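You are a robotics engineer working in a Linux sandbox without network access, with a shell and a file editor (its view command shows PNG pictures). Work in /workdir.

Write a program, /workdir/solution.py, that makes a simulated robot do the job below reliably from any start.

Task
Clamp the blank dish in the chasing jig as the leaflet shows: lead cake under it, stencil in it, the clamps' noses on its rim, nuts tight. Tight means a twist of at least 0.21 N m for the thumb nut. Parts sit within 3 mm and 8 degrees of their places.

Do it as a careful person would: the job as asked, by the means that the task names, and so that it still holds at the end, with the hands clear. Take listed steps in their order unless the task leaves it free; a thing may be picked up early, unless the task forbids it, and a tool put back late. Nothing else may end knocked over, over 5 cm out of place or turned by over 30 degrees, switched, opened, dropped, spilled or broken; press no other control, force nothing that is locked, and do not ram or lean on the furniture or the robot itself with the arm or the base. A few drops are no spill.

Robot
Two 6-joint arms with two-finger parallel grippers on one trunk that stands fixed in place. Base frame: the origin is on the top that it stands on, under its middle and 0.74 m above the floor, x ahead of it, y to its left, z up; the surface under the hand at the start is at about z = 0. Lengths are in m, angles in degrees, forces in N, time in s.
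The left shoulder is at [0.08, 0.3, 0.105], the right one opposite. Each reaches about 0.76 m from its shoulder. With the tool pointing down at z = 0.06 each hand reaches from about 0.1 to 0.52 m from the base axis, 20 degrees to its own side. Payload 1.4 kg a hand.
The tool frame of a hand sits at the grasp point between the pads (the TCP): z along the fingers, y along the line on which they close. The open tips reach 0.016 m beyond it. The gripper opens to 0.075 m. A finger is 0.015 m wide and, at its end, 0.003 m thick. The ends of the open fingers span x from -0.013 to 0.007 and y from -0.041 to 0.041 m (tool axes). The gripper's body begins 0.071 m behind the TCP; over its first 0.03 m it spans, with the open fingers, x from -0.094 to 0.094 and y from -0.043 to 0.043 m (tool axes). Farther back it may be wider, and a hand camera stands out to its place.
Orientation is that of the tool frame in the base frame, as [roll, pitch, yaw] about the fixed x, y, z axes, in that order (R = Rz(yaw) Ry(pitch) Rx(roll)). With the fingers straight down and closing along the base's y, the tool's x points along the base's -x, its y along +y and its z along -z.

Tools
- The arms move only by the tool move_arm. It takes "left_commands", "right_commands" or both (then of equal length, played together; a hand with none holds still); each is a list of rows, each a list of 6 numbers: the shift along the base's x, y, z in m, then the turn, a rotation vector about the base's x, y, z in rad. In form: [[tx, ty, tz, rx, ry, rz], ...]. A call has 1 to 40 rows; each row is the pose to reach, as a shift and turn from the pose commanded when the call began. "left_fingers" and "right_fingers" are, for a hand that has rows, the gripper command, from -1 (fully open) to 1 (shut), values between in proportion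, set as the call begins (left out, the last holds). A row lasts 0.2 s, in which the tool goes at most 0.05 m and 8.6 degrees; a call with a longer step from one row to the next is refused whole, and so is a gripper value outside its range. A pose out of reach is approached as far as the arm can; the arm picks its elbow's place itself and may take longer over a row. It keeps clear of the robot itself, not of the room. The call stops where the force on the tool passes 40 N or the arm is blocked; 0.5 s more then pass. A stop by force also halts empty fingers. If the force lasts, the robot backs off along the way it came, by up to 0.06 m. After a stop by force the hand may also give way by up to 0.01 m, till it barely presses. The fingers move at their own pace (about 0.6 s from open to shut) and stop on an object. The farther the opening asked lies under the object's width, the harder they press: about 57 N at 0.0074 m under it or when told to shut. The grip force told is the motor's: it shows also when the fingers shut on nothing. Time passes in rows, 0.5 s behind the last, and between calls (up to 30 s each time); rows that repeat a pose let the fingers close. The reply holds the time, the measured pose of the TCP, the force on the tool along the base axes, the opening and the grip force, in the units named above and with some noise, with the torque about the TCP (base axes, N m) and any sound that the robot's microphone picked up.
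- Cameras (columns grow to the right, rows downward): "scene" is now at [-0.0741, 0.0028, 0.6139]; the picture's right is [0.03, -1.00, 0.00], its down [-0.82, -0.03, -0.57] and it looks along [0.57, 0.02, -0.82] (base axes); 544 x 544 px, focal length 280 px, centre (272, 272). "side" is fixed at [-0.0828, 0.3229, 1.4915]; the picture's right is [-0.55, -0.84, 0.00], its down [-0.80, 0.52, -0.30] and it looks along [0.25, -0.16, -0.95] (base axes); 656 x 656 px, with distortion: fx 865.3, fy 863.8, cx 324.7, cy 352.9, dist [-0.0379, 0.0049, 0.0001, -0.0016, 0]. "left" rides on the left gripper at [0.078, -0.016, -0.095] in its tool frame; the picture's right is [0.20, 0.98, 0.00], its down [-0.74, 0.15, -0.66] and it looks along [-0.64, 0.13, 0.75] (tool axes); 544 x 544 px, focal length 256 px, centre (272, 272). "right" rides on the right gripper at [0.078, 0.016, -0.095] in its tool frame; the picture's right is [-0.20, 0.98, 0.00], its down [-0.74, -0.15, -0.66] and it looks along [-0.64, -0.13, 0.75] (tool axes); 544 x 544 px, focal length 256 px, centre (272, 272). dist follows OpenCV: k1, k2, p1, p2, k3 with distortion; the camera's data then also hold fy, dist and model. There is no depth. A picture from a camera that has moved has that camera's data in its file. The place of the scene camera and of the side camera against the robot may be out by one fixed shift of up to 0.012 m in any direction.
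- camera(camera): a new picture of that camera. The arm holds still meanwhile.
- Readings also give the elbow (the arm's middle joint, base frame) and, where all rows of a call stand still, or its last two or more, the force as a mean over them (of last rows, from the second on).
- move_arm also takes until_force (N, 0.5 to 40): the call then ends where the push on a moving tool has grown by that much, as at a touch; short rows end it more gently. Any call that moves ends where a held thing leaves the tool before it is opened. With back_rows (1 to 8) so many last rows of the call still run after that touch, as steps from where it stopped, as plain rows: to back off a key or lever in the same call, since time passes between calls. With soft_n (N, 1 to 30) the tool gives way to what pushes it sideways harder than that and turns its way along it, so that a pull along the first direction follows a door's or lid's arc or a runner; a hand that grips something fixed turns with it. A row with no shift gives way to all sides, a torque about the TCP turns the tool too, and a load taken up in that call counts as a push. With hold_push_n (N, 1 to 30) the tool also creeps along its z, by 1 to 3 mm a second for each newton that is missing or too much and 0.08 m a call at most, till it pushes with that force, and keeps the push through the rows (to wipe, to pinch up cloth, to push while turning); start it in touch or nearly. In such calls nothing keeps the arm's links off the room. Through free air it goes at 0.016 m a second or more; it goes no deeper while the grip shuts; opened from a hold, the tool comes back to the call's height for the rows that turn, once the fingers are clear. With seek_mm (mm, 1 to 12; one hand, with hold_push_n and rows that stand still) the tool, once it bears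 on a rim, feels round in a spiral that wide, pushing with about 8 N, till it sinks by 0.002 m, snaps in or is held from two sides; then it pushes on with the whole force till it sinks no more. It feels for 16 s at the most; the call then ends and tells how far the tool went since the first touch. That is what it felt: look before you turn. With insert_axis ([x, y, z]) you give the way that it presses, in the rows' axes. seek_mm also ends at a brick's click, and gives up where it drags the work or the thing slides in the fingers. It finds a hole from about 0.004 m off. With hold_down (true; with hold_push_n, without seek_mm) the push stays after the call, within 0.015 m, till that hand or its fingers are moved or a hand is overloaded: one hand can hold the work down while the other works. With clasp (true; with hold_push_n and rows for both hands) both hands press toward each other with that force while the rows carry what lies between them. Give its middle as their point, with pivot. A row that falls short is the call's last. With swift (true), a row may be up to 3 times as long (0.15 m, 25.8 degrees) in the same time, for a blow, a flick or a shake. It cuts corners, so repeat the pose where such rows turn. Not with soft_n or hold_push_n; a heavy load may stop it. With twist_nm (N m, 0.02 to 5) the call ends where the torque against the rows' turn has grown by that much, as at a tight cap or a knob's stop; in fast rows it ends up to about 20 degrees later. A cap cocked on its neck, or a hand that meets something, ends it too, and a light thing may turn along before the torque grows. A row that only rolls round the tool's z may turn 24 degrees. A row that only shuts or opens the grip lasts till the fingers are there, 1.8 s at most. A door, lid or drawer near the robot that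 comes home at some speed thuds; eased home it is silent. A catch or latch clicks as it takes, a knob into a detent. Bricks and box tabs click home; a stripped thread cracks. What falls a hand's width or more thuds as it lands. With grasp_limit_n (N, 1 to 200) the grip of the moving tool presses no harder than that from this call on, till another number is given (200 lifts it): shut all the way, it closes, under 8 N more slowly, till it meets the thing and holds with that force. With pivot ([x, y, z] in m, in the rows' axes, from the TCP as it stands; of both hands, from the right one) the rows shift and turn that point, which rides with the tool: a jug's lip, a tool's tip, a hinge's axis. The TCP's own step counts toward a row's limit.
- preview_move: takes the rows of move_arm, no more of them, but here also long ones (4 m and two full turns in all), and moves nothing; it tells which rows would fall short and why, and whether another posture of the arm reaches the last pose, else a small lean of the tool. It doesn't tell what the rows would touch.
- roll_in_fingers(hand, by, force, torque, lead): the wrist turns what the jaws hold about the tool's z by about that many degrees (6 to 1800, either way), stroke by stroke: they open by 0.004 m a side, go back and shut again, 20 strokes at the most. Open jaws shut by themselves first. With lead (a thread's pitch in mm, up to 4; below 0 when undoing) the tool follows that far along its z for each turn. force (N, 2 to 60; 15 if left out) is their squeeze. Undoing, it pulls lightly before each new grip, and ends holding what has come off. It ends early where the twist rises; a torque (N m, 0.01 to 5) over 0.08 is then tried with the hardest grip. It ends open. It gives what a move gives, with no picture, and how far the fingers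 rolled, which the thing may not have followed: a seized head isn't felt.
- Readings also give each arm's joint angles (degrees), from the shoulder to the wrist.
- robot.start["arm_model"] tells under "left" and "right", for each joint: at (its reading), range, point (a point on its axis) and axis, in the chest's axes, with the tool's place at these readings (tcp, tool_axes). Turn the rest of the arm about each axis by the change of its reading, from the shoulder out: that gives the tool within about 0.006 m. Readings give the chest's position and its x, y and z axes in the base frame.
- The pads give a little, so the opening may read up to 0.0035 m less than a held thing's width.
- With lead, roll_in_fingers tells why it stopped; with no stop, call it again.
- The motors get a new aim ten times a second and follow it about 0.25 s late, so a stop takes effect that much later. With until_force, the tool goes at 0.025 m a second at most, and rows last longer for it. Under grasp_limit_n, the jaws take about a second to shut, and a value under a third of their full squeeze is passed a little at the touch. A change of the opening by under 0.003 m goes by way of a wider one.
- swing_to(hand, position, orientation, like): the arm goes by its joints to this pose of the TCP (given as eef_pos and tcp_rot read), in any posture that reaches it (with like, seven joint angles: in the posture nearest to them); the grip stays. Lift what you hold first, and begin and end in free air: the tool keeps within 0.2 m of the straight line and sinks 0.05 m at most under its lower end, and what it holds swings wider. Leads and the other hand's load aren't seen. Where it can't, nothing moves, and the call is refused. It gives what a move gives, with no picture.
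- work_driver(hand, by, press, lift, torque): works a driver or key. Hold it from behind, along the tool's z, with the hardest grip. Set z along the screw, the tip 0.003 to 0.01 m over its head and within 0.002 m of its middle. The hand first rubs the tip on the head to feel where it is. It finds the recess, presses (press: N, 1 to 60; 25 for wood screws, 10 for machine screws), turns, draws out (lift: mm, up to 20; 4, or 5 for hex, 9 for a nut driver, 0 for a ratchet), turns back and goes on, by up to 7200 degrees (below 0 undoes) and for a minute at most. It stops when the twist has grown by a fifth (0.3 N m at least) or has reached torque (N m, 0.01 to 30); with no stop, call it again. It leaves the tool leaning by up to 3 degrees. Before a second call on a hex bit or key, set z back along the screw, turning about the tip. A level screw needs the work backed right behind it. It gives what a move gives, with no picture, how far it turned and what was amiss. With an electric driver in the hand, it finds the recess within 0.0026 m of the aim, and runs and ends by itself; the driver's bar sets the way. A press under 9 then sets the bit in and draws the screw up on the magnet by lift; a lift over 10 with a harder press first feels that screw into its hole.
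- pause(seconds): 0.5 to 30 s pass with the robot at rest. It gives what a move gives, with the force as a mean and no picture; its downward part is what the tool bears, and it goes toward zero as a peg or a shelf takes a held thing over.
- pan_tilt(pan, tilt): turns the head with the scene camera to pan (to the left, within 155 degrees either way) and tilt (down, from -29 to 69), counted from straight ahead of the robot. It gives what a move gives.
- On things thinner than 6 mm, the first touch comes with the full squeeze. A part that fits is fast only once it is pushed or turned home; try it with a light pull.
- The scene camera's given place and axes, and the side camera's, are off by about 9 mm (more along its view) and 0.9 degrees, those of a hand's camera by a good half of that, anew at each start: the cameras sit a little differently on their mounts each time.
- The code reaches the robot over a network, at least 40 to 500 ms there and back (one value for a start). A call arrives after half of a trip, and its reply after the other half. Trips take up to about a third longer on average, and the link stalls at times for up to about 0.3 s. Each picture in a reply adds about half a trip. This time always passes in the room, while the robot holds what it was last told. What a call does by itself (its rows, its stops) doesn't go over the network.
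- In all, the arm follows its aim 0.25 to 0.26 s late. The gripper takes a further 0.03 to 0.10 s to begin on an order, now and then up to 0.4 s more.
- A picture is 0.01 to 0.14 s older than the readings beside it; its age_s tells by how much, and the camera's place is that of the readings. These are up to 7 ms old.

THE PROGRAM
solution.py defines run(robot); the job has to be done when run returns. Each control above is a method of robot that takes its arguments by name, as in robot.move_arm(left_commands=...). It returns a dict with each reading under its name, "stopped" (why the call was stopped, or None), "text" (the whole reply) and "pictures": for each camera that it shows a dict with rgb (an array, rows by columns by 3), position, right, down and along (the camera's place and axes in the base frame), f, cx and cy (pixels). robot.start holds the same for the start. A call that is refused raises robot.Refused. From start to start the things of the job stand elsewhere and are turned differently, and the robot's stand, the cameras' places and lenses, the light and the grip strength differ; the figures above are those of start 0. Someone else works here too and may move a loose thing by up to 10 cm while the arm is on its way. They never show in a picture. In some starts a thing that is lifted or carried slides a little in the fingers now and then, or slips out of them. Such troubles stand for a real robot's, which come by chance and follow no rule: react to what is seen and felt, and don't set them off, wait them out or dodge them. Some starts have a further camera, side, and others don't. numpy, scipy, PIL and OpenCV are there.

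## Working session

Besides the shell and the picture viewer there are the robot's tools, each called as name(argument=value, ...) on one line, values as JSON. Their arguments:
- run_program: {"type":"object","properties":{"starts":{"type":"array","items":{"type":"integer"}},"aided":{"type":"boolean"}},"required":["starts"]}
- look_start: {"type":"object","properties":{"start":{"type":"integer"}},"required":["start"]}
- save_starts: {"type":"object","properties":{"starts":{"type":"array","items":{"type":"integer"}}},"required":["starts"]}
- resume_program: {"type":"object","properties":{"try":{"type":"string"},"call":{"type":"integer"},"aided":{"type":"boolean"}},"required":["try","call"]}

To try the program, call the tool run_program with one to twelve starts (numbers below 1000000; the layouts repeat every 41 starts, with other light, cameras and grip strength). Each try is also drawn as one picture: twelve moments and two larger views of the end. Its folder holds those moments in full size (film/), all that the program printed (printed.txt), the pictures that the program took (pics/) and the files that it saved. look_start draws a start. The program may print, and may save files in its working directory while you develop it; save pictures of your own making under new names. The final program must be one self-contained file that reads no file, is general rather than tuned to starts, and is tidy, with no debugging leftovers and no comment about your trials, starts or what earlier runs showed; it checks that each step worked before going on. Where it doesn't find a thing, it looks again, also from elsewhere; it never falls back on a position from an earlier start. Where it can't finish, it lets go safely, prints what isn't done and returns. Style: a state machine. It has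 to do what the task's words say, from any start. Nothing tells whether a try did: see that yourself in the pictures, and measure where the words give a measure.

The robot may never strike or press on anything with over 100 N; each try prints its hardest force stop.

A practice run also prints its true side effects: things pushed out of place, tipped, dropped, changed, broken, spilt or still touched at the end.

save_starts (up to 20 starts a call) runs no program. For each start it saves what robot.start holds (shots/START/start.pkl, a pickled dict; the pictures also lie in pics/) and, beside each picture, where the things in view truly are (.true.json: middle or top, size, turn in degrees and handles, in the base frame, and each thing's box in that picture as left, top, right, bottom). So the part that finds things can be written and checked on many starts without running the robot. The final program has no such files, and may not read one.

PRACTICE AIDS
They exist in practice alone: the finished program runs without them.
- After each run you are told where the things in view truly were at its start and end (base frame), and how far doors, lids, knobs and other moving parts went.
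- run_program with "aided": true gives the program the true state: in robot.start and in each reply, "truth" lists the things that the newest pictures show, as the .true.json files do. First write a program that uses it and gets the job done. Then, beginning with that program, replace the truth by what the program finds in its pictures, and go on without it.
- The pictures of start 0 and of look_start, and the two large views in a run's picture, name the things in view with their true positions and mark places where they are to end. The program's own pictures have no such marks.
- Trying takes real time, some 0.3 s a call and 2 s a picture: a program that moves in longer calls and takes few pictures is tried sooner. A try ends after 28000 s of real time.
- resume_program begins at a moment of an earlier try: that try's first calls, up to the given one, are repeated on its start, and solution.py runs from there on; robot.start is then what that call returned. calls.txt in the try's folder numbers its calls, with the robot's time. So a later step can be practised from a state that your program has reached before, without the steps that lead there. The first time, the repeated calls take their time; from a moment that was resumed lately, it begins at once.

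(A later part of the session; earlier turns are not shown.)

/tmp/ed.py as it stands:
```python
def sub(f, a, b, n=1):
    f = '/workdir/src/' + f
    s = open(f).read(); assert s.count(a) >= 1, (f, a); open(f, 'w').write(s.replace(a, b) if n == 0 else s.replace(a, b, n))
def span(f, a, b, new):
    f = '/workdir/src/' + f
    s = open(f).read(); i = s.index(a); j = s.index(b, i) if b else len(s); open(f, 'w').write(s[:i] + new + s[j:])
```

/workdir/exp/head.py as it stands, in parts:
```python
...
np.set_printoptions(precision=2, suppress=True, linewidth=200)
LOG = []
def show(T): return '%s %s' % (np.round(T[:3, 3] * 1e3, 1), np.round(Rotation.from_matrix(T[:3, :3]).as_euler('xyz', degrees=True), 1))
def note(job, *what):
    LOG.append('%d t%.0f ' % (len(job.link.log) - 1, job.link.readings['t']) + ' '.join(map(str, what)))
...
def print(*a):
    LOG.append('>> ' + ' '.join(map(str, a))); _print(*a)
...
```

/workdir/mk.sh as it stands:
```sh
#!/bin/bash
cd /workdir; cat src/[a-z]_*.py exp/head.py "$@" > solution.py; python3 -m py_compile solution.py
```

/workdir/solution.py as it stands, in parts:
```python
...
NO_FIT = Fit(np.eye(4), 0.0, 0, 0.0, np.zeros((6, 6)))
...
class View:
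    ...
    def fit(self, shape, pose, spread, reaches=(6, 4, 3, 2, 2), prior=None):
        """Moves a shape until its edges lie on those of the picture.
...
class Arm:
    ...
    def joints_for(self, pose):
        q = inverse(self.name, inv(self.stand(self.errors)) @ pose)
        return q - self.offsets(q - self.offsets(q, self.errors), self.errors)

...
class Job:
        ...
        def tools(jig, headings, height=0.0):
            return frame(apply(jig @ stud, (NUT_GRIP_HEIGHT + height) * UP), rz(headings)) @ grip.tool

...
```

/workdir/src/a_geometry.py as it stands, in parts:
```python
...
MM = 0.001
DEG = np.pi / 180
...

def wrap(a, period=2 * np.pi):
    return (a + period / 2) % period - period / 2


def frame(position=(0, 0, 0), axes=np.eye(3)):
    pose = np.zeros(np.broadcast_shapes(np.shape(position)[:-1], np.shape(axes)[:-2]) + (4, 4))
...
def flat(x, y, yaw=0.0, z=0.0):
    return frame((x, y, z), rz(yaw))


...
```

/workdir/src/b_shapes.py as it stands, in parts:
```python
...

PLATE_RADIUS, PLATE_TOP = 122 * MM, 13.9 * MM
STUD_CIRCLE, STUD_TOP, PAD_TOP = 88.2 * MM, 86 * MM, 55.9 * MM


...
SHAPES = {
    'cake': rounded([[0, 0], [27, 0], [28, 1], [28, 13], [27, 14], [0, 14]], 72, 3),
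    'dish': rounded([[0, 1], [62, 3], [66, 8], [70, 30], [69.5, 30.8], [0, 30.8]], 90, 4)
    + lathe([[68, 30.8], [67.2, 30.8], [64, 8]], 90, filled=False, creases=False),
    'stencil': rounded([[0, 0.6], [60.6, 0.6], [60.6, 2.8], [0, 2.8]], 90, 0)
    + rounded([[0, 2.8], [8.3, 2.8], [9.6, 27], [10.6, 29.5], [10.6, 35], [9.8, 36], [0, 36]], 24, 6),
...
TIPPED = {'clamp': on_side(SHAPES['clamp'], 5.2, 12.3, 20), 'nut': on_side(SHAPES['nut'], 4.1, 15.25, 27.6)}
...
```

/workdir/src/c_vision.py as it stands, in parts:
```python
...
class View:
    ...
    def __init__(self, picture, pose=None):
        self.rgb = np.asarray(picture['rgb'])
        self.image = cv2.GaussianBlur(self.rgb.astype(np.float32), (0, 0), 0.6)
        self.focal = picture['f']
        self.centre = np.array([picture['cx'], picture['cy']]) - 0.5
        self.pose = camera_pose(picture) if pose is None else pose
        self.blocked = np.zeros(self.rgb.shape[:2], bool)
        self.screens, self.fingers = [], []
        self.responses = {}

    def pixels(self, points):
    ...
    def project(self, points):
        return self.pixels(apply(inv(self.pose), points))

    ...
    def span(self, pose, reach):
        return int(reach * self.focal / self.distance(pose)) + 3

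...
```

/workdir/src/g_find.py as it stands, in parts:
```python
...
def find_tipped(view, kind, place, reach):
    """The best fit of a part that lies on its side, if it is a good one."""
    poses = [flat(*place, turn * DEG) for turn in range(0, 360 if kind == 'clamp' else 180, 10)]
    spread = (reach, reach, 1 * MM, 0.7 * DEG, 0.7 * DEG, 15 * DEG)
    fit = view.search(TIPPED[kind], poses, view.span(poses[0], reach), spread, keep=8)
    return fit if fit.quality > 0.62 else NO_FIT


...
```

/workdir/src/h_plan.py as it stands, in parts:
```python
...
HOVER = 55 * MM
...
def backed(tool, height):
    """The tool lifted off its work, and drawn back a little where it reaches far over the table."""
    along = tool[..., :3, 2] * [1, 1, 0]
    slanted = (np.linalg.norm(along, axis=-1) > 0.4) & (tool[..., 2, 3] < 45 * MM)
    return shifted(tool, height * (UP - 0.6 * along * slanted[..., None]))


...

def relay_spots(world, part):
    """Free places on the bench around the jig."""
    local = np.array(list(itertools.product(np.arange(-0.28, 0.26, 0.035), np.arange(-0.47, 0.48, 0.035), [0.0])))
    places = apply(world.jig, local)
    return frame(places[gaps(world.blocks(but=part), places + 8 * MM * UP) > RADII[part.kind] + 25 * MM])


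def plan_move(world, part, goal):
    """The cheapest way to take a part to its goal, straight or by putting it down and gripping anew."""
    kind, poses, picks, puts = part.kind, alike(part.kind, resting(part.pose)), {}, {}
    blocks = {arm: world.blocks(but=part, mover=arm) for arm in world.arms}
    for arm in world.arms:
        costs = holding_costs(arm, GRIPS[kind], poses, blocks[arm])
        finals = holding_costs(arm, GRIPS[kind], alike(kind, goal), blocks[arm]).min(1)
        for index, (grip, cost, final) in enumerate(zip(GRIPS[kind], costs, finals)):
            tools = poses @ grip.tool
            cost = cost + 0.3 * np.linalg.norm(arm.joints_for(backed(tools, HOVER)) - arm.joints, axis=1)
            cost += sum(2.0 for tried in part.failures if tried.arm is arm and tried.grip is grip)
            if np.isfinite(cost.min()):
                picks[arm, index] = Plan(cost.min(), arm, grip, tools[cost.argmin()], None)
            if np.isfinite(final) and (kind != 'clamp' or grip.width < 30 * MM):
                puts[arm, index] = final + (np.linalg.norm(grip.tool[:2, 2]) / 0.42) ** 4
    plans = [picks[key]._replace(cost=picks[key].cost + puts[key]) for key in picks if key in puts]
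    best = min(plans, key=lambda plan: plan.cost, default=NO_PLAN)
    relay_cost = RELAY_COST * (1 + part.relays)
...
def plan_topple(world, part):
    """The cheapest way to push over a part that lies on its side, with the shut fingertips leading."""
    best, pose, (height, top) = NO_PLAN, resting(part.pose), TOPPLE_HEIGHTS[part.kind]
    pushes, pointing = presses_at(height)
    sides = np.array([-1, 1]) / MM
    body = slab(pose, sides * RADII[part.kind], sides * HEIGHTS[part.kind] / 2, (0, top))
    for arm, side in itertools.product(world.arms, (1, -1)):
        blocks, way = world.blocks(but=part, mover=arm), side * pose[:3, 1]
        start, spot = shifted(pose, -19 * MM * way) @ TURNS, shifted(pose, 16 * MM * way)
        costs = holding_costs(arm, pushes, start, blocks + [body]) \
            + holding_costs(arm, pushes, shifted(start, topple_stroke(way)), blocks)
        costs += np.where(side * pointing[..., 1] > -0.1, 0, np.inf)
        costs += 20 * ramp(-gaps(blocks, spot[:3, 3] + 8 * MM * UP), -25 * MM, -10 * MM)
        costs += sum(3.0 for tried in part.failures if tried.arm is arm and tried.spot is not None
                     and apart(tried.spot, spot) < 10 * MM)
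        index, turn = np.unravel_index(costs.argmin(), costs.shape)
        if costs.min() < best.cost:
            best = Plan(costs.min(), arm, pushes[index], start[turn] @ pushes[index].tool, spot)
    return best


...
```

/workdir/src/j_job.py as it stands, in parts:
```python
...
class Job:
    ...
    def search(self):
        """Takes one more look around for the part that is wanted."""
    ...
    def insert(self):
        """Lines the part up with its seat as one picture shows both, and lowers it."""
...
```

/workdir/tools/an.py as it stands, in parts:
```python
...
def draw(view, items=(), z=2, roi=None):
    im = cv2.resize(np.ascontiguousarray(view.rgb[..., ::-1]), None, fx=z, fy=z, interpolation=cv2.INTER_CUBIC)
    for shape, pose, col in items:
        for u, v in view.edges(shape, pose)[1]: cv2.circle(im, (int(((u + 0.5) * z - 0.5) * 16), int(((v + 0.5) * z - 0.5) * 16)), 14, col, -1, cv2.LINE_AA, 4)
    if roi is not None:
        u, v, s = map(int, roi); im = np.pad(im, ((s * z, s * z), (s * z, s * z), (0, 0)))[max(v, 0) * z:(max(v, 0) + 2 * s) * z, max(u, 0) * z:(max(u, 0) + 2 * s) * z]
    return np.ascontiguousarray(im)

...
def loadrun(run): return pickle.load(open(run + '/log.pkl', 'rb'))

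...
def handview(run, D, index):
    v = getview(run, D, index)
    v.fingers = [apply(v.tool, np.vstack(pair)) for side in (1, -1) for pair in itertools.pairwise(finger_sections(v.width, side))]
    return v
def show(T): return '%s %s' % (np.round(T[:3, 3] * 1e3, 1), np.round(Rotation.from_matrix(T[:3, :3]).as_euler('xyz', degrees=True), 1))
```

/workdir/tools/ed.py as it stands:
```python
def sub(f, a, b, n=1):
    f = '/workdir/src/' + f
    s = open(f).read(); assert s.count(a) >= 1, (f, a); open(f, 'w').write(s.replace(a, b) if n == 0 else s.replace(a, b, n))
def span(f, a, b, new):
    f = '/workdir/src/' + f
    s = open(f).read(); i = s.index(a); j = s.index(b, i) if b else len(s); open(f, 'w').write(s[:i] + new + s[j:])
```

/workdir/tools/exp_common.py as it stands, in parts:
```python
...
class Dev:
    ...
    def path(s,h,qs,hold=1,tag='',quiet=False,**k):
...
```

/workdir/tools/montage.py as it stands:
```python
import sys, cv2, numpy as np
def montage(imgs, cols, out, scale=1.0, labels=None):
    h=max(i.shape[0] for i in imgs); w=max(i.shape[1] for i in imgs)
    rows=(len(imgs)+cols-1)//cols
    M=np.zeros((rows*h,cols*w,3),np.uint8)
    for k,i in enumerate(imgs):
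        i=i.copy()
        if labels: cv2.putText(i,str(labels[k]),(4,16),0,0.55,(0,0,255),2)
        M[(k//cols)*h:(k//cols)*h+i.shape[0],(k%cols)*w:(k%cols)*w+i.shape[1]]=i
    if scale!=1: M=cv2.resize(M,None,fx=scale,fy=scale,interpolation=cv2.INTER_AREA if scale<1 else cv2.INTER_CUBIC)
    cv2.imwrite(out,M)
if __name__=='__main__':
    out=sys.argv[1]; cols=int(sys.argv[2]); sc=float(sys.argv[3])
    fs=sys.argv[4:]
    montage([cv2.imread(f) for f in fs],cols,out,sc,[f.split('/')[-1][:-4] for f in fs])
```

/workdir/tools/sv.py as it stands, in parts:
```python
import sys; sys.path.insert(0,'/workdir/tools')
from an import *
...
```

```bash
cd /workdir && export OMP_NUM_THREADS=1 OPENBLAS_NUM_THREADS=1 && grep -n "retrieved\|truth \[('strap\|locate" runs/024_start4/notes.txt | cut -c1-170 | sed -n 1,40p; echo; grep -n "retrieved\|truth \[('strap\|locate" runs/024_start9/notes.txt | cut -c1-170
```

```text
22:40 t141 locate [ 287.2 -191.7   -2.4] [   0.     0.  -142.7] off [-1.4  1.6 -2.4] yaw 0 tilt 0
26:52 t168 retrieved True True [ 538.4 -343.    -1. ] [  0.    0.  -91.3] [0.52, 0.65]
28:>> truth [('strap clamp', [0.542, -0.341, 0.01], 90)] known True tipped True [0.52, 0.65]
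31:55 t178 locate [ 544.3 -324.3   -0.6] [ 0.  0. 90.] off [ 2.3 16.2 -4.6] yaw 179 tilt 90 False [0.43, 0.0]
33:57 t187 locate [ 539.8 -343.5   -1.4] [  0.    0.  -90.2] off [-2.2 -2.1 -5.4] yaw -1 tilt 90 True [0.37, 0.63]
35:59 t194 locate [ 542.2 -341.1    0.2] [  0.    0.  -89.5] off [ 0.2  0.4 -3.8] yaw -0 tilt 90 True [0.46, 0.62]
40:>> truth [('strap clamp', [0.551, -0.341, 0.01], 90)] known True tipped True [0.43, 0.66]
43:69 t222 locate [ 547.2 -344.7   -0.6] [  0.    0.  -75.2] off [-4.  -3.3 -4.6] yaw 1 tilt 90 True [0.46, 0.64]
48:>> truth [('strap clamp', [0.533, -0.345, 0.006], 180)] known True tipped False [0.59, 0.0]
49:81 t259 locate [279.  -94.4  -2.4] [ 0.  0. -0.] off [ 1.   0.6 -2.9] yaw 0 tilt 0
53:93 t288 retrieved True True [ 575.8 -202.8   -1.5] [  0.    0.  104.3] [0.53, 0.99]
58:96 t297 locate [ 575.4 -204.8   -0.9] [  0.    0.  104.8] off [-1.6 -1.8 -6.4] yaw 0 tilt 90 True [0.35, 0.99]
66:106 t320 locate [ 577.  -205.3   -0.5] [  0.    0.  105.4] off [-1.  -2.3 -6. ] yaw -0 tilt 90 True [0.42, 1.0]
72:119 t358 locate [ 300.4 -292.9   -1.6] [ 0.   0.  51.3] off [-0.9 -0.2 -1.6] yaw 0 tilt 0
76:134 t390 retrieved True False [ 477.7 -198.4   -0.3] [  0.    0.  -74.9] [0.93, 0.0]
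78:>> truth [('strap clamp', [0.475, -0.2, 0.01], 90)] known True tipped False [0.93, 0.0]
79:139 t405 locate [335.3 -83.   -2.5] [ 0.  0. -0.] off [-0.7  1.  -3. ] yaw -0 tilt 0
83:151 t434 retrieved True True [ 97.1 107.1  -1.7] [  0.    0.  179.2] [0.56, 0.96]
88:156 t458 locate [ 95.3 107.2   0. ] [  0.    0.  179.7] off [ 2.3  0.2 -5.5] yaw -0 tilt 90 True [0.5, 0.87]
96:168 t494 locate [ 96.  126.6  -1.9] [  0.    0.  179.7] off [ 3.  -0.4 -2.4] yaw -0 tilt 0
100:179 t519 retrieved True True [ 93.5 -87.7   0. ] [0. 0. 1.] [0.67, 0.99]
105:184 t543 locate [ 89.7 -85.4  -0.6] [ 0.   0.  -0.3] off [-1.3  2.6 -6.1] yaw 0 tilt 90 True [0.43, 0.74]
107:188 t567 locate [ 94.1 -88.4  -0.5] [ 0.   0.  -0.6] off [ 3.1 -0.4 -6. ] yaw 0 tilt 90 True [0.43, 0.72]
109:192 t592 locate [ 90.  -85.6  -0.6] [ 0.   0.  -0.1] off [-1.   2.4 -6.1] yaw 0 tilt 90 True [0.44, 0.77]
111:195 t615 locate [ 94.  -88.2  -0.5] [ 0.   0.  -0.3] off [ 3.  -0.2 -6. ] yaw 0 tilt 90 True [0.39, 0.75]
118:201 t643 locate [ 90.  -85.3  -1. ] [   0.     0.  -179.4] off [-1.   2.7 -6.5] yaw 0 tilt 90 True [0.38, 0.8]

22:40 t147 locate [ 199.3 -447.9   -1.5] [  0.    0.  102.3] off [-3.6  2.6 -1.5] yaw -1 tilt 0
26:51 t175 retrieved True True [ 573.4 -473.    -0.4] [ 0.   0.  75.7] [0.51, 0.77]
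28:>> truth [('strap clamp', [0.579, -0.471, 0.01], 90)] known True tipped True [0.51, 0.77]
31:54 t182 locate [ 575.4 -472.5    0.6] [ 0.   0.  75.7] off [-3.7 -2.  -3.4] yaw 1 tilt 90 True [0.37, 0.66]
36:>> truth [('strap clamp', [0.6, -0.476, 0.006], 0)] known True tipped False [0.73, 0.0]
37:69 t227 locate [ 227.1 -336.7   -2.3] [ 0.  0. -0.] off [-1.9  3.3 -2.8] yaw 0 tilt 0
41:81 t260 retrieved True True [91.1 87.9 -0. ] [  0.    0.  179.2] [0.43, 0.97]
46:86 t287 locate [86.2 86.1 -0.4] [ 0.   0.  -1.1] off [ 1.2  3.1 -5.9] yaw 0 tilt 90 True [0.44, 0.75]
48:90 t314 locate [87.8 88.2 -0.3] [ 0.   0.  -0.7] off [ 2.8  5.2 -5.8] yaw 0 tilt 90 True [0.4, 0.83]
50:94 t341 locate [86.3 86.  -0.3] [ 0.  0. -1.] off [ 1.3  3.  -5.8] yaw 0 tilt 90 True [0.42, 0.74]
52:98 t367 locate [87.4 88.6 -0.4] [ 0.   0.  -0.7] off [ 2.4  5.6 -5.9] yaw 0 tilt 90 True [0.38, 0.89]
59:104 t399 locate [86.1 86.  -0.9] [ 0.   0.  -1.1] off [ 1.1  3.  -6.4] yaw 0 tilt 90 True [0.36, 0.71]
61:108 t424 locate [87.7 88.4 -0.4] [  0.    0.  178.8] off [ 2.7  5.4 -5.9] yaw -0 tilt 90 True [0.44, 0.9]
63:112 t452 locate [85.9 85.7 -0.9] [  0.    0.  177.8] off [ 0.9  2.7 -6.4] yaw -0 tilt 90 True [0.36, 0.66]
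69:125 t499 locate [ 301.  -243.    -1.8] [ 0.   0.  40.7] off [-1.4  2.7 -1.8] yaw 1 tilt 0
73:141 t538 retrieved True True [472. 161.   1.] [  0.    0.  134.4] [0.39, 0.71]
75:>> truth [('strap clamp', [0.465, 0.16, 0.01], 90)] known True tipped True [0.39, 0.71]
78:146 t566 not located
80:>> truth [('strap clamp', [0.465, 0.16, 0.01], 90)] known False tipped True [0.37, 0.0]
81:151 t583 locate [85.3 66.1 -1.8] [  0.    0.  177.8] off [ 0.3  3.1 -2.3] yaw -0 tilt 180
85:162 t614 retrieved True True [541.6 188.4  -0.9] [ 0.   0.  88.9] [0.65, 0.99]
90:165 t623 locate [542.5 189.   -0.6] [ 0.   0.  90.5] off [ 2.5  1.  -6.1] yaw -0 tilt 90 True [0.35, 0.76]
```

```bash
cd /workdir && export OMP_NUM_THREADS=1 OPENBLAS_NUM_THREADS=1 && cat > tools/tp1.py <<'E'
import sys; sys.path.insert(0,'/workdir/tools')
from an import *
ims=[]
for s,i in ((4,52),(4,55),(4,57),(4,59),(4,69),(4,134),(9,51),(9,54),(9,141),(9,146)):
    run=f'runs/024_start{s}'; D=loadrun(run)
    while D['log'][i][0]!='camera': i-=1
    v=handview(run,D,i)
    t=[t for t in v.truth if t['name']=='strap clamp' and t['tilt']==90][0]
    poses = [flat(*t['centre'][:2], turn * DEG) for turn in range(0, 360, 10)]
    f=v.search(TIPPED['clamp'], poses, v.span(poses[0], 15*MM), (15*MM, 15*MM, 1 * MM, 0.7 * DEG, 0.7 * DEG, 15 * DEG), keep=8)
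    g=v.search(SHAPES['clamp'], poses, v.span(poses[0], 15*MM), (15*MM, 15*MM, 1 * MM, 0.7 * DEG, 0.7 * DEG, 15 * DEG), keep=8)
    print(s,i,round(f.quality,2),round(g.quality,2),f.count,g.count,show(f.pose),t['centre'])
    u,vv=v.project(np.array(t['centre']))
    ims.append(draw(v,[(TIPPED['clamp'],f.pose,(255,0,0))],z=3,roi=(u,vv,50)))
cv2.imwrite('v/m.png',np.vstack([np.hstack(ims[:5]),np.hstack(ims[5:])]))
E
python3 tools/tp1.py
```

```text
4 52 0.65 0.51 101 101 [ 538.4 -343.    -0.8] [  0.1   0.  -92.3] [0.542, -0.341, 0.01]
4 55 0.62 0.44 108 103 [ 541.1 -341.1   -0.1] [  0.7   0.  -89.2] [0.542, -0.341, 0.01]
4 57 0.64 0.3 112 112 [ 539.8 -343.5   -1.4] [  1.1  -0.  -90.3] [0.542, -0.341, 0.01]
4 59 0.54 0.44 108 103 [ 541.6 -339.7   -0.5] [  0.4   0.1 -93.5] [0.542, -0.341, 0.01]
4 69 0.64 0.43 101 72 [ 547.1 -344.7   -0.5] [ -0.9   0.1 -75.2] [0.551, -0.341, 0.01]
4 134 0.63 0.42 112 112 [ 473.5 -199.5   -0.8] [  0.5  -0.1 -75.7] [0.475, -0.2, 0.01]
9 51 0.79 0.52 101 101 [ 573.4 -473.1   -0.5] [-0.8 -0.  75.6] [0.579, -0.471, 0.01]
9 54 0.66 0.36 128 108 [ 575.4 -472.5    0.6] [-0.6  0.2 75.7] [0.579, -0.471, 0.01]
9 141 0.73 0.34 101 108 [471.6 160.9   1.2] [ -0.6  -0.3 135. ] [0.465, 0.16, 0.01]
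9 146 0.6 0.39 112 117 [466.6 161.1  -0.6] [ -0.3   0.2 135.6] [0.465, 0.16, 0.01]
```

View /workdir/v/m.png

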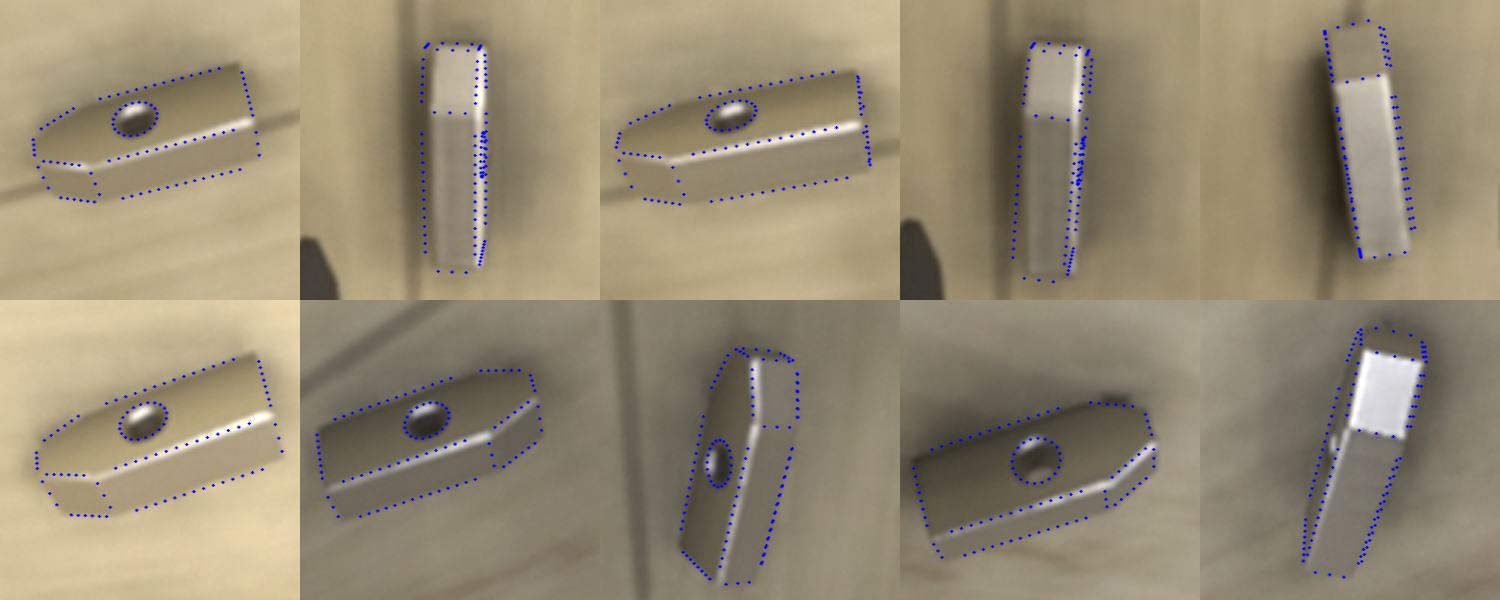

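```bash
cd /workdir && export OMP_NUM_THREADS=1 OPENBLAS_NUM_THREADS=1 && python3 - <<'E'
import sys; sys.path.insert(0,'tools')
from ed import *
sub('g_find.py', "    return fit if fit.quality > 0.62 else NO_FIT", "    return fit if fit.quality > (0.48 if kind == 'clamp' else 0.62) else NO_FIT")
sub('h_plan.py', '''def relay_spots(world, part):''', '''def travel_costs(arm, tools):
    return 0.3 * np.linalg.norm(arm.joints_for(backed(tools, HOVER)) - arm.joints, axis=-1)


def relay_spots(world, part):''')
sub('h_plan.py', "cost = cost + 0.3 * np.linalg.norm(arm.joints_for(backed(tools, HOVER)) - arm.joints, axis=1)", "cost = cost + travel_costs(arm, tools)")
sub('h_plan.py', """        costs += np.where(side * pointing[..., 1] > -0.1, 0, np.inf)
""", """        tools = np.array([start @ push.tool for push in pushes])
        costs += np.where(side * pointing[..., 1] > -0.1, 5 * travel_costs(arm, tools), np.inf)
""")
sub('h_plan.py', "pushes[index], start[turn] @ pushes[index].tool, spot)", "pushes[index], tools[index, turn], spot)")
E
cat > mkfinal.sh <<'E'
#!/bin/bash
cd /workdir; (cat exp/doc.py; cat src/[a-z]_*.py | grep -v '#DEV$') > solution.py
python3 - <<'P'
import re, ast
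s = open('/workdir/solution.py').read().rstrip('\n') + '\n'
open('/workdir/solution.py', 'w').write(s)
ast.parse(s)
for w in ('note', 'show', 'VERBOSE', 'SHORT', 'TORQUES', 'VIEWS', r'self\.last', 'DEV', 'pickle', 'truth', r'open\(', r'\.index\b', r'\.log\b'):
    for m in re.finditer(r'^.*\b' + w + r'.*$', s, re.M):
        if w not in ('show',) or 'show(' in m[0]: print(w, '|', m[0][:150])
names = re.findall(r'^(?:def|class) (\w+)|^    def (\w+)', s, re.M)
for n in {a or b for a, b in names} | set(re.findall(r'\b[A-Z][A-Z_]{2,}\b', s)):
    if len(re.findall(r'\b' + n + r'\b', s)) < 2 and not n.startswith('__'): print('unused', n)
print(len(s.splitlines()), 'lines; longest', max(map(len, s.splitlines())))
P
E
chmod +x mkfinal.sh
cat > exp/doc.py <<'E'
"""Clamps the blank dish in the chasing jig: cake, dish, stencil, three clamps, three thumb nuts.

The class Job at the end is the state machine. Before it come the geometry, the arms, the shapes
of the things and how they are found in pictures, the obstacles, and the planning of grips.
"""
E
./mkfinal.sh; grep -n "view.joints\|\.tool\b" solution.py | head -5; tail -5 solution.py
```

```text
\.log\b |     red, green, blue = np.moveaxis(np.log(np.maximum(view.sample(pixels), 0) + 4), 2, 0)
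unused TCP
unused PAD_TOP
unused STUD_TOP
unused BORDER_REPLICATE
unused BORDER_CONSTANT
unused INTER_CUBIC
unused wrap
2003 lines; longest 127
794:        view.joints, view.tool = q, self.pose_at(q)
796:        view.screens = fingers_shape(self.width).moved(view.tool).solids
797:        view.fingers = [apply(view.tool, np.vstack(pair)) for side in (1, -1)
834:        self.sightings.append((arm, view.joints, inv(view.pose) @ fit.pose,
1183:        tools = poses @ grip.tool


def run(robot):
    job = Job(robot)
    job.run()
```

```bash
cd /workdir && python3 - <<'E'
import sys; sys.path.insert(0,'tools')
from ed import *
sub('b_shapes.py', """PLATE_RADIUS, PLATE_TOP = 122 * MM, 13.9 * MM
STUD_CIRCLE, STUD_TOP, PAD_TOP = 88.2 * MM, 86 * MM, 55.9 * MM
""", """PLATE_RADIUS, PLATE_TOP, STUD_CIRCLE = 122 * MM, 13.9 * MM, 88.2 * MM
""")
sub('a_geometry.py', '''def wrap(a, period=2 * np.pi):
    return (a + period / 2) % period - period / 2


''', '')
sub('c_vision.py', """        self.screens, self.fingers = [], []
        self.responses = {}
""", """        self.screens, self.fingers, self.responses = [], [], {}
        self.joints = self.tool = None
""")
s=open('exp/head.py').read()
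s=s.replace("LOG = []\n","LOG = []\ndef wrap(a, period=2 * np.pi): return (a + period / 2) % period - period / 2\n",1)
open('exp/head.py','w').write(s)
E
./mk.sh && cp -r src old/src_ctx8a
```

```text
(no output)
```

run_program(starts=[27,29,30,1,2,3,6,7,8,15,19,28], aided=true)

```text
start 27: the program ran to its end; ended at 1666 s after 703 calls; force stops 0; side effects: none; picture: runs/025_start27/film.png
truly, at the start (base frame, m): lead cake middle [0.15, 0.204, 0.007], turned -102.0 degrees; blank dish middle [0.107, 0.472, 0.016], turned -73.0 degrees; scale stencil middle [0.286, 0.558, 0.018], turned -174.0 degrees; strap clamp middle [0.456, 0.122, 0.006], turned 81.0 degrees; strap clamp middle [0.174, 0.108, 0.006], turned 100.0 degrees; strap clamp middle [0.134, -0.185, 0.006], turned 7.0 degrees; thumb nut middle [0.428, -0.043, 0.008], turned -64.0 degrees; thumb nut middle [0.398, 0.031, 0.008], turned 155.0 degrees; thumb nut middle [0.217, -0.04, 0.008], turned 127.0 degrees; jig leaflet middle [0.663, 0.209, 0.133], turned -92.0 degrees
truly, at the end (base frame, m): lead cake middle [0.334, 0.231, 0.023], turned -103.0 degrees; blank dish middle [0.334, 0.231, 0.04], turned -150.0 degrees; scale stencil middle [0.335, 0.23, 0.052], turned 111.0 degrees; strap clamp middle [0.29, 0.153, 0.062], turned -120.0 degrees; strap clamp middle [0.29, 0.307, 0.062], turned 120.0 degrees; strap clamp middle [0.423, 0.23, 0.062], turned 1.0 degrees; thumb nut middle [0.423, 0.23, 0.076], turned -77.0 degrees; thumb nut middle [0.291, 0.154, 0.076], turned 170.0 degrees; thumb nut middle [0.291, 0.306, 0.076], turned 122.0 degrees
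The dish is clamped in the jig.

start 29: the program ran to its end; ended at 2101 s after 783 calls; force stops 0; side effects: none; picture: runs/025_start29/film.png
truly, at the start (base frame, m): lead cake middle [0.141, 0.475, 0.007], turned 52.0 degrees; blank dish middle [0.287, 0.324, 0.016], turned 159.0 degrees; scale stencil middle [0.569, 0.49, 0.018], turned 65.0 degrees; strap clamp middle [0.465, -0.216, 0.006], turned 62.0 degrees; strap clamp middle [0.303, -0.135, 0.006], turned 52.0 degrees; strap clamp middle [0.137, 0.139, 0.006], turned -98.0 degrees; thumb nut middle [0.402, -0.12, 0.008], turned 170.0 degrees; thumb nut middle [0.471, -0.011, 0.008], turned 90.0 degrees; thumb nut middle [0.214, -0.208, 0.008], turned -96.0 degrees; jig leaflet middle [0.616, 0.147, 0.133], turned -88.0 degrees
truly, at the end (base frame, m): lead cake middle [0.334, 0.08, 0.023], turned -54.0 degrees; blank dish middle [0.336, 0.081, 0.04], turned 68.0 degrees; scale stencil middle [0.336, 0.081, 0.052], turned 5.0 degrees; strap clamp middle [0.291, 0.157, 0.062], turned 120.0 degrees; strap clamp middle [0.423, 0.08, 0.062], turned 0.0 degrees; strap clamp middle [0.29, 0.003, 0.062], turned -120.0 degrees; thumb nut middle [0.423, 0.08, 0.076], turned 150.0 degrees; thumb nut middle [0.291, 0.004, 0.076], turned 13.0 degrees; thumb nut middle [0.291, 0.156, 0.076], turned -98.0 degrees
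The dish is clamped in the jig.

start 30: the program ran to its end; ended at 2032 s after 841 calls; force stops 0; side effects: none; picture: runs/025_start30/film.png
truly, at the start (base frame, m): lead cake middle [0.167, 0.468, 0.007], turned 51.0 degrees; blank dish middle [0.23, 0.265, 0.016], turned -25.0 degrees; scale stencil middle [0.39, 0.478, 0.018], turned -8.0 degrees; strap clamp middle [0.443, -0.094, 0.006], turned 16.0 degrees; strap clamp middle [0.134, 0.014, 0.006], turned 173.0 degrees; strap clamp middle [0.476, -0.386, 0.006], turned 34.0 degrees; thumb nut middle [0.41, -0.179, 0.008], turned 34.0 degrees; thumb nut middle [0.221, -0.181, 0.008], turned -162.0 degrees; thumb nut middle [0.299, -0.172, 0.008], turned 171.0 degrees; jig leaflet middle [0.629, 0.102, 0.133], turned -98.0 degrees
truly, at the end (base frame, m): lead cake middle [0.336, 0.03, 0.023], turned -54.0 degrees; blank dish middle [0.335, 0.03, 0.04], turned -23.0 degrees; scale stencil middle [0.335, 0.03, 0.052], turned -11.0 degrees; strap clamp middle [0.291, 0.106, 0.062], turned 121.0 degrees; strap clamp middle [0.29, -0.048, 0.062], turned -120.0 degrees; strap clamp middle [0.423, 0.03, 0.062], turned 0.0 degrees; thumb nut middle [0.291, 0.106, 0.076], turned 29.0 degrees; thumb nut middle [0.291, -0.046, 0.076], turned -151.0 degrees; thumb nut middle [0.423, 0.03, 0.076], turned 151.0 degrees
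carry: the left arm stopped: stopped in row 9 (left hand): the held thing left the tool; the commanded pose is now the measured one
The dish has slipped out.
inspect: the dish does not sit in its place
grasp: the left arm stopped: stopped in row 11 (left hand): the held thing left the tool; the commanded pose is now the measured one
The stencil has slipped out.
The dish is clamped in the jig.

start 1: the program ran to its end; ended at 2075 s after 755 calls; force stops 0; side effects: none; picture: runs/025_start1/film.png
truly, at the start (base frame, m): lead cake middle [0.361, 0.411, 0.007], turned -130.0 degrees; blank dish middle [0.52, 0.483, 0.016], turned 76.0 degrees; scale stencil middle [0.694, 0.172, 0.018], turned -16.0 degrees; strap clamp middle [0.314, -0.081, 0.006], turned -94.0 degrees; strap clamp middle [0.014, -0.168, 0.006], turned 142.0 degrees; strap clamp middle [0.198, 0.027, 0.006], turned -146.0 degrees; thumb nut middle [0.219, -0.127, 0.008], turned 13.0 degrees; thumb nut middle [0.402, 0.008, 0.008], turned 87.0 degrees; thumb nut middle [0.134, -0.023, 0.008], turned 51.0 degrees; jig leaflet middle [0.506, -0.112, 0.133], turned -131.0 degrees
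truly, at the end (base frame, m): lead cake middle [0.328, 0.138, 0.023], turned -175.0 degrees; blank dish middle [0.328, 0.137, 0.04], turned 73.0 degrees; scale stencil middle [0.328, 0.137, 0.052], turned -31.0 degrees; strap clamp middle [0.391, 0.076, 0.062], turned -46.0 degrees; strap clamp middle [0.242, 0.115, 0.062], turned -165.0 degrees; strap clamp middle [0.352, 0.223, 0.062], turned 76.0 degrees; thumb nut middle [0.244, 0.115, 0.076], turned 14.0 degrees; thumb nut middle [0.352, 0.223, 0.076], turned 97.0 degrees; thumb nut middle [0.391, 0.076, 0.076], turned 60.0 degrees
grasp: the clamp is not where it was
drag: the left arm stopped: out of reach
The dish is clamped in the jig.

start 2: the program ran to its end; ended at 1709 s after 695 calls; force stops 0; side effects: none; picture: runs/025_start2/film.png
truly, at the start (base frame, m): lead cake middle [0.385, -0.011, 0.007], turned -161.0 degrees; blank dish middle [0.204, -0.071, 0.016], turned -102.0 degrees; scale stencil middle [0.372, 0.148, 0.018], turned -83.0 degrees; strap clamp middle [0.192, -0.39, 0.006], turned -143.0 degrees; strap clamp middle [0.214, -0.494, 0.006], turned 158.0 degrees; strap clamp middle [0.336, -0.597, 0.006], turned -48.0 degrees; thumb nut middle [0.064, -0.484, 0.008], turned 169.0 degrees; thumb nut middle [0.437, -0.695, 0.008], turned 86.0 degrees; thumb nut middle [0.102, -0.625, 0.008], turned -2.0 degrees
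truly, at the end (base frame, m): lead cake middle [0.335, -0.27, 0.023], turned 153.0 degrees; blank dish middle [0.336, -0.269, 0.04], turned -167.0 degrees; scale stencil middle [0.337, -0.269, 0.052], turned -129.0 degrees; strap clamp middle [0.422, -0.27, 0.062], turned 1.0 degrees; strap clamp middle [0.291, -0.193, 0.062], turned 121.0 degrees; strap clamp middle [0.291, -0.347, 0.062], turned -121.0 degrees; thumb nut middle [0.291, -0.194, 0.076], turned -85.0 degrees; thumb nut middle [0.291, -0.346, 0.076], turned 102.0 degrees; thumb nut middle [0.423, -0.27, 0.076], turned 73.0 degrees
carry: the right arm stopped: stopped in row 10 (right hand): the held thing left the tool; the commanded pose is now the measured one
The dish has slipped out.
The dish is clamped in the jig.

start 3: the program ran to its end; ended at 2739 s after 1152 calls; force stops 0; side effects: none; picture: runs/025_start3/film.png
truly, at the start (base frame, m): lead cake middle [0.363, 0.231, 0.007], turned -157.0 degrees; blank dish middle [0.177, 0.169, 0.016], turned 179.0 degrees; scale stencil middle [0.223, 0.335, 0.018], turned 2.0 degrees; strap clamp middle [0.408, -0.199, 0.006], turned 155.0 degrees; strap clamp middle [0.12, -0.209, 0.006], turned -163.0 degrees; strap clamp middle [0.263, -0.124, 0.006], turned 116.0 degrees; thumb nut middle [0.517, -0.443, 0.008], turned 67.0 degrees; thumb nut middle [0.475, -0.357, 0.008], turned -158.0 degrees; thumb nut middle [0.378, -0.334, 0.008], turned -63.0 degrees; jig leaflet middle [0.616, 0.118, 0.133], turned -74.0 degrees
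truly, at the end (base frame, m): lead cake middle [0.335, 0.03, 0.023], turned 144.0 degrees; blank dish middle [0.335, 0.029, 0.04], turned 133.0 degrees; scale stencil middle [0.335, 0.03, 0.052], turned 77.0 degrees; strap clamp middle [0.29, 0.108, 0.062], turned 120.0 degrees; strap clamp middle [0.29, -0.047, 0.062], turned -120.0 degrees; strap clamp middle [0.423, 0.03, 0.062], turned 0.0 degrees; thumb nut middle [0.291, -0.046, 0.076], turned 111.0 degrees; thumb nut middle [0.423, 0.03, 0.076], turned 77.0 degrees; thumb nut middle [0.291, 0.106, 0.076], turned 147.0 degrees
drag: the right arm stopped: out of reach
drag: the right arm stopped: out of reach
approach: no grip of the clamp holds up to a close look
approach: no grip of the clamp holds up to a close look
insert: the nut does not go onto the stud
The dish is clamped in the jig.

start 6: the program ran to its end; ended at 1812 s after 732 calls; force stops 0; side effects: none; picture: runs/025_start6/film.png
truly, at the start (base frame, m): lead cake middle [0.641, 0.454, 0.007], turned 24.0 degrees; blank dish middle [0.301, 0.418, 0.016], turned 4.0 degrees; scale stencil middle [0.561, 0.343, 0.018], turned 60.0 degrees; strap clamp middle [0.068, -0.092, 0.006], turned -170.0 degrees; strap clamp middle [0.229, 0.003, 0.006], turned -169.0 degrees; strap clamp middle [0.145, 0.033, 0.006], turned 139.0 degrees; thumb nut middle [0.411, -0.01, 0.008], turned 98.0 degrees; thumb nut middle [0.186, -0.111, 0.008], turned -136.0 degrees; thumb nut middle [0.275, -0.039, 0.008], turned -71.0 degrees; jig leaflet middle [0.541, -0.099, 0.133], turned -131.0 degrees
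truly, at the end (base frame, m): lead cake middle [0.329, 0.137, 0.023], turned -18.0 degrees; blank dish middle [0.329, 0.139, 0.04], turned -13.0 degrees; scale stencil middle [0.329, 0.138, 0.052], turned 29.0 degrees; strap clamp middle [0.391, 0.076, 0.062], turned -45.0 degrees; strap clamp middle [0.352, 0.224, 0.062], turned 75.0 degrees; strap clamp middle [0.243, 0.115, 0.062], turned -165.0 degrees; thumb nut middle [0.244, 0.115, 0.076], turned -159.0 degrees; thumb nut middle [0.391, 0.076, 0.076], turned -136.0 degrees; thumb nut middle [0.352, 0.223, 0.076], turned -12.0 degrees
grasp: the fingers did not close on the cake
The dish is clamped in the jig.

start 7: the program ran to its end; ended at 1815 s after 727 calls; force stops 0; side effects: none; picture: runs/025_start7/film.png
truly, at the start (base frame, m): lead cake middle [0.435, 0.574, 0.007], turned -108.0 degrees; blank dish middle [0.177, 0.487, 0.016], turned -29.0 degrees; scale stencil middle [0.283, 0.806, 0.018], turned -72.0 degrees; strap clamp middle [0.301, -0.027, 0.006], turned 127.0 degrees; strap clamp middle [0.39, -0.106, 0.006], turned 56.0 degrees; strap clamp middle [0.398, 0.153, 0.006], turned 63.0 degrees; thumb nut middle [0.137, 0.059, 0.008], turned 11.0 degrees; thumb nut middle [0.166, 0.279, 0.008], turned 176.0 degrees; thumb nut middle [0.18, 0.208, 0.008], turned -179.0 degrees; jig leaflet middle [0.615, 0.291, 0.133], turned -102.0 degrees
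truly, at the end (base frame, m): lead cake middle [0.335, 0.329, 0.023], turned -137.0 degrees; blank dish middle [0.335, 0.329, 0.04], turned -88.0 degrees; scale stencil middle [0.335, 0.33, 0.052], turned -147.0 degrees; strap clamp middle [0.29, 0.408, 0.062], turned 120.0 degrees; strap clamp middle [0.29, 0.252, 0.062], turned -120.0 degrees; strap clamp middle [0.423, 0.33, 0.062], turned 0.0 degrees; thumb nut middle [0.423, 0.33, 0.076], turned 21.0 degrees; thumb nut middle [0.291, 0.254, 0.076], turned -45.0 degrees; thumb nut middle [0.291, 0.406, 0.076], turned 161.0 degrees
grasp: the left arm stopped: out of reach
grasp: the left arm stopped: out of reach
approach: the left arm stopped: stopped in row 20 (left hand): the arm was blocked (arm near the robot's body); the commanded pose is now the measured one
approach: the left arm stopped: out of reach
approach: the left arm stopped: out of reach
approach: the left arm stopped: out of reach
The dish is clamped in the jig.

start 8: the program ran to its end; ended at 2160 s after 837 calls; force stops 0; side effects: none; picture: runs/025_start8/film.png
truly, at the start (base frame, m): lead cake middle [0.312, 0.344, 0.007], turned 160.0 degrees; blank dish middle [0.184, 0.134, 0.016], turned -37.0 degrees; scale stencil middle [0.382, 0.204, 0.018], turned -137.0 degrees; strap clamp middle [0.323, -0.441, 0.006], turned -1.0 degrees; strap clamp middle [0.241, -0.251, 0.006], turned 28.0 degrees; strap clamp middle [0.352, -0.376, 0.006], turned 67.0 degrees; thumb nut middle [0.388, -0.257, 0.008], turned 32.0 degrees; thumb nut middle [0.467, -0.197, 0.008], turned -110.0 degrees; thumb nut middle [0.408, -0.448, 0.008], turned 5.0 degrees; jig leaflet middle [0.629, -0.065, 0.133], turned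 -83.0 degrees
truly, at the end (base frame, m): lead cake middle [0.335, -0.07, 0.023], turned -149.0 degrees; blank dish middle [0.335, -0.071, 0.04], turned -113.0 degrees; scale stencil middle [0.335, -0.071, 0.052], turned -151.0 degrees; strap clamp middle [0.29, 0.006, 0.062], turned 120.0 degrees; strap clamp middle [0.29, -0.148, 0.062], turned -120.0 degrees; strap clamp middle [0.424, -0.071, 0.062], turned 0.0 degrees; thumb nut middle [0.291, -0.146, 0.076], turned 81.0 degrees; thumb nut middle [0.423, -0.07, 0.076], turned -142.0 degrees; thumb nut middle [0.291, 0.006, 0.076], turned -55.0 degrees
grasp: the left arm stopped: stopped in row 13 (left hand): the held thing left the tool; the commanded pose is now the measured one
The cake has slipped out.
put_down: the nut is not held as it was
The nut has slipped out.
The dish is clamped in the jig.

start 15: the program ran to its end; ended at 2194 s after 745 calls; force stops 0; side effects: none; picture: runs/025_start15/film.png
truly, at the start (base frame, m): lead cake middle [0.558, 0.612, 0.007], turned -132.0 degrees; blank dish middle [0.462, 0.492, 0.016], turned -29.0 degrees; scale stencil middle [0.767, 0.321, 0.018], turned -87.0 degrees; strap clamp middle [0.251, 0.081, 0.006], turned 0.0 degrees; strap clamp middle [0.377, 0.039, 0.006], turned -47.0 degrees; strap clamp middle [-0.021, 0.107, 0.006], turned 93.0 degrees; thumb nut middle [0.172, -0.035, 0.008], turned -73.0 degrees; thumb nut middle [0.138, 0.244, 0.008], turned 164.0 degrees; thumb nut middle [0.341, 0.009, 0.008], turned 162.0 degrees; jig leaflet middle [0.535, -0.052, 0.133], turned -140.0 degrees
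truly, at the end (base frame, m): lead cake middle [0.4, 0.209, 0.023], turned -161.0 degrees; blank dish middle [0.399, 0.208, 0.04], turned -70.0 degrees; scale stencil middle [0.4, 0.208, 0.052], turned -103.0 degrees; strap clamp middle [0.314, 0.186, 0.062], turned -165.0 degrees; strap clamp middle [0.461, 0.147, 0.062], turned -45.0 degrees; strap clamp middle [0.422, 0.294, 0.062], turned 75.0 degrees; thumb nut middle [0.462, 0.146, 0.076], turned -82.0 degrees; thumb nut middle [0.315, 0.186, 0.076], turned -172.0 degrees; thumb nut middle [0.422, 0.294, 0.076], turned 172.0 degrees; green star die middle [-0.47, -0.548, 0.025], turned -133.0 degrees; blue ring die middle [-0.467, -0.636, 0.025], turned 139.0 degrees
drag: the left arm stopped: stopped in row 19 (left hand): the arm was blocked; the commanded pose is now the measured one
The dish is clamped in the jig.

start 19: the program ran to its end; ended at 2047 s after 761 calls; force stops 0; side effects: none; picture: runs/025_start19/film.png
truly, at the start (base frame, m): lead cake middle [0.242, 0.209, 0.007], turned 124.0 degrees; blank dish middle [0.189, 0.071, 0.016], turned -176.0 degrees; scale stencil middle [0.457, 0.075, 0.018], turned 59.0 degrees; strap clamp middle [0.319, -0.383, 0.006], turned 71.0 degrees; strap clamp middle [0.541, -0.573, 0.006], turned 97.0 degrees; strap clamp middle [0.375, -0.424, 0.006], turned -88.0 degrees; thumb nut middle [0.167, -0.069, 0.008], turned 149.0 degrees; thumb nut middle [0.133, -0.368, 0.008], turned -68.0 degrees; thumb nut middle [0.454, -0.384, 0.008], turned -172.0 degrees; jig leaflet middle [0.625, -0.251, 0.133], turned -92.0 degrees
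truly, at the end (base frame, m): lead cake middle [0.335, -0.171, 0.023], turned 108.0 degrees; blank dish middle [0.335, -0.169, 0.04], turned 169.0 degrees; scale stencil middle [0.335, -0.17, 0.052], turned 43.0 degrees; strap clamp middle [0.424, -0.171, 0.062], turned 3.0 degrees; strap clamp middle [0.29, -0.247, 0.062], turned -120.0 degrees; strap clamp middle [0.291, -0.093, 0.062], turned 120.0 degrees; thumb nut middle [0.423, -0.17, 0.076], turned 47.0 degrees; thumb nut middle [0.291, -0.246, 0.076], turned 157.0 degrees; thumb nut middle [0.291, -0.094, 0.076], turned -83.0 degrees
grasp: the nut is not where it was
grasp: the nut is not where it was
The dish is clamped in the jig.

start 28: the program ran to its end; ended at 1893 s after 669 calls; force stops 0; side effects: none; picture: runs/025_start28/film.png
truly, at the start (base frame, m): lead cake middle [0.27, 0.737, 0.007], turned -107.0 degrees; blank dish middle [0.137, 0.474, 0.016], turned 84.0 degrees; scale stencil middle [0.439, 0.61, 0.018], turned -101.0 degrees; strap clamp middle [0.355, 0.114, 0.006], turned -55.0 degrees; strap clamp middle [0.134, 0.217, 0.006], turned -106.0 degrees; strap clamp middle [0.101, 0.057, 0.006], turned 178.0 degrees; thumb nut middle [0.291, 0.031, 0.008], turned 109.0 degrees; thumb nut middle [0.404, -0.121, 0.008], turned 67.0 degrees; thumb nut middle [0.448, 0.129, 0.008], turned 120.0 degrees; jig leaflet middle [0.624, 0.264, 0.133], turned -93.0 degrees
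truly, at the end (base frame, m): lead cake middle [0.335, 0.33, 0.023], turned -106.0 degrees; blank dish middle [0.335, 0.329, 0.04], turned 41.0 degrees; scale stencil middle [0.335, 0.329, 0.052], turned -132.0 degrees; strap clamp middle [0.423, 0.33, 0.062], turned 0.0 degrees; strap clamp middle [0.29, 0.407, 0.062], turned 120.0 degrees; strap clamp middle [0.29, 0.253, 0.062], turned -120.0 degrees; thumb nut middle [0.291, 0.254, 0.076], turned 119.0 degrees; thumb nut middle [0.291, 0.406, 0.076], turned 105.0 degrees; thumb nut middle [0.423, 0.33, 0.076], turned 98.0 degrees
The dish is clamped in the jig.
```

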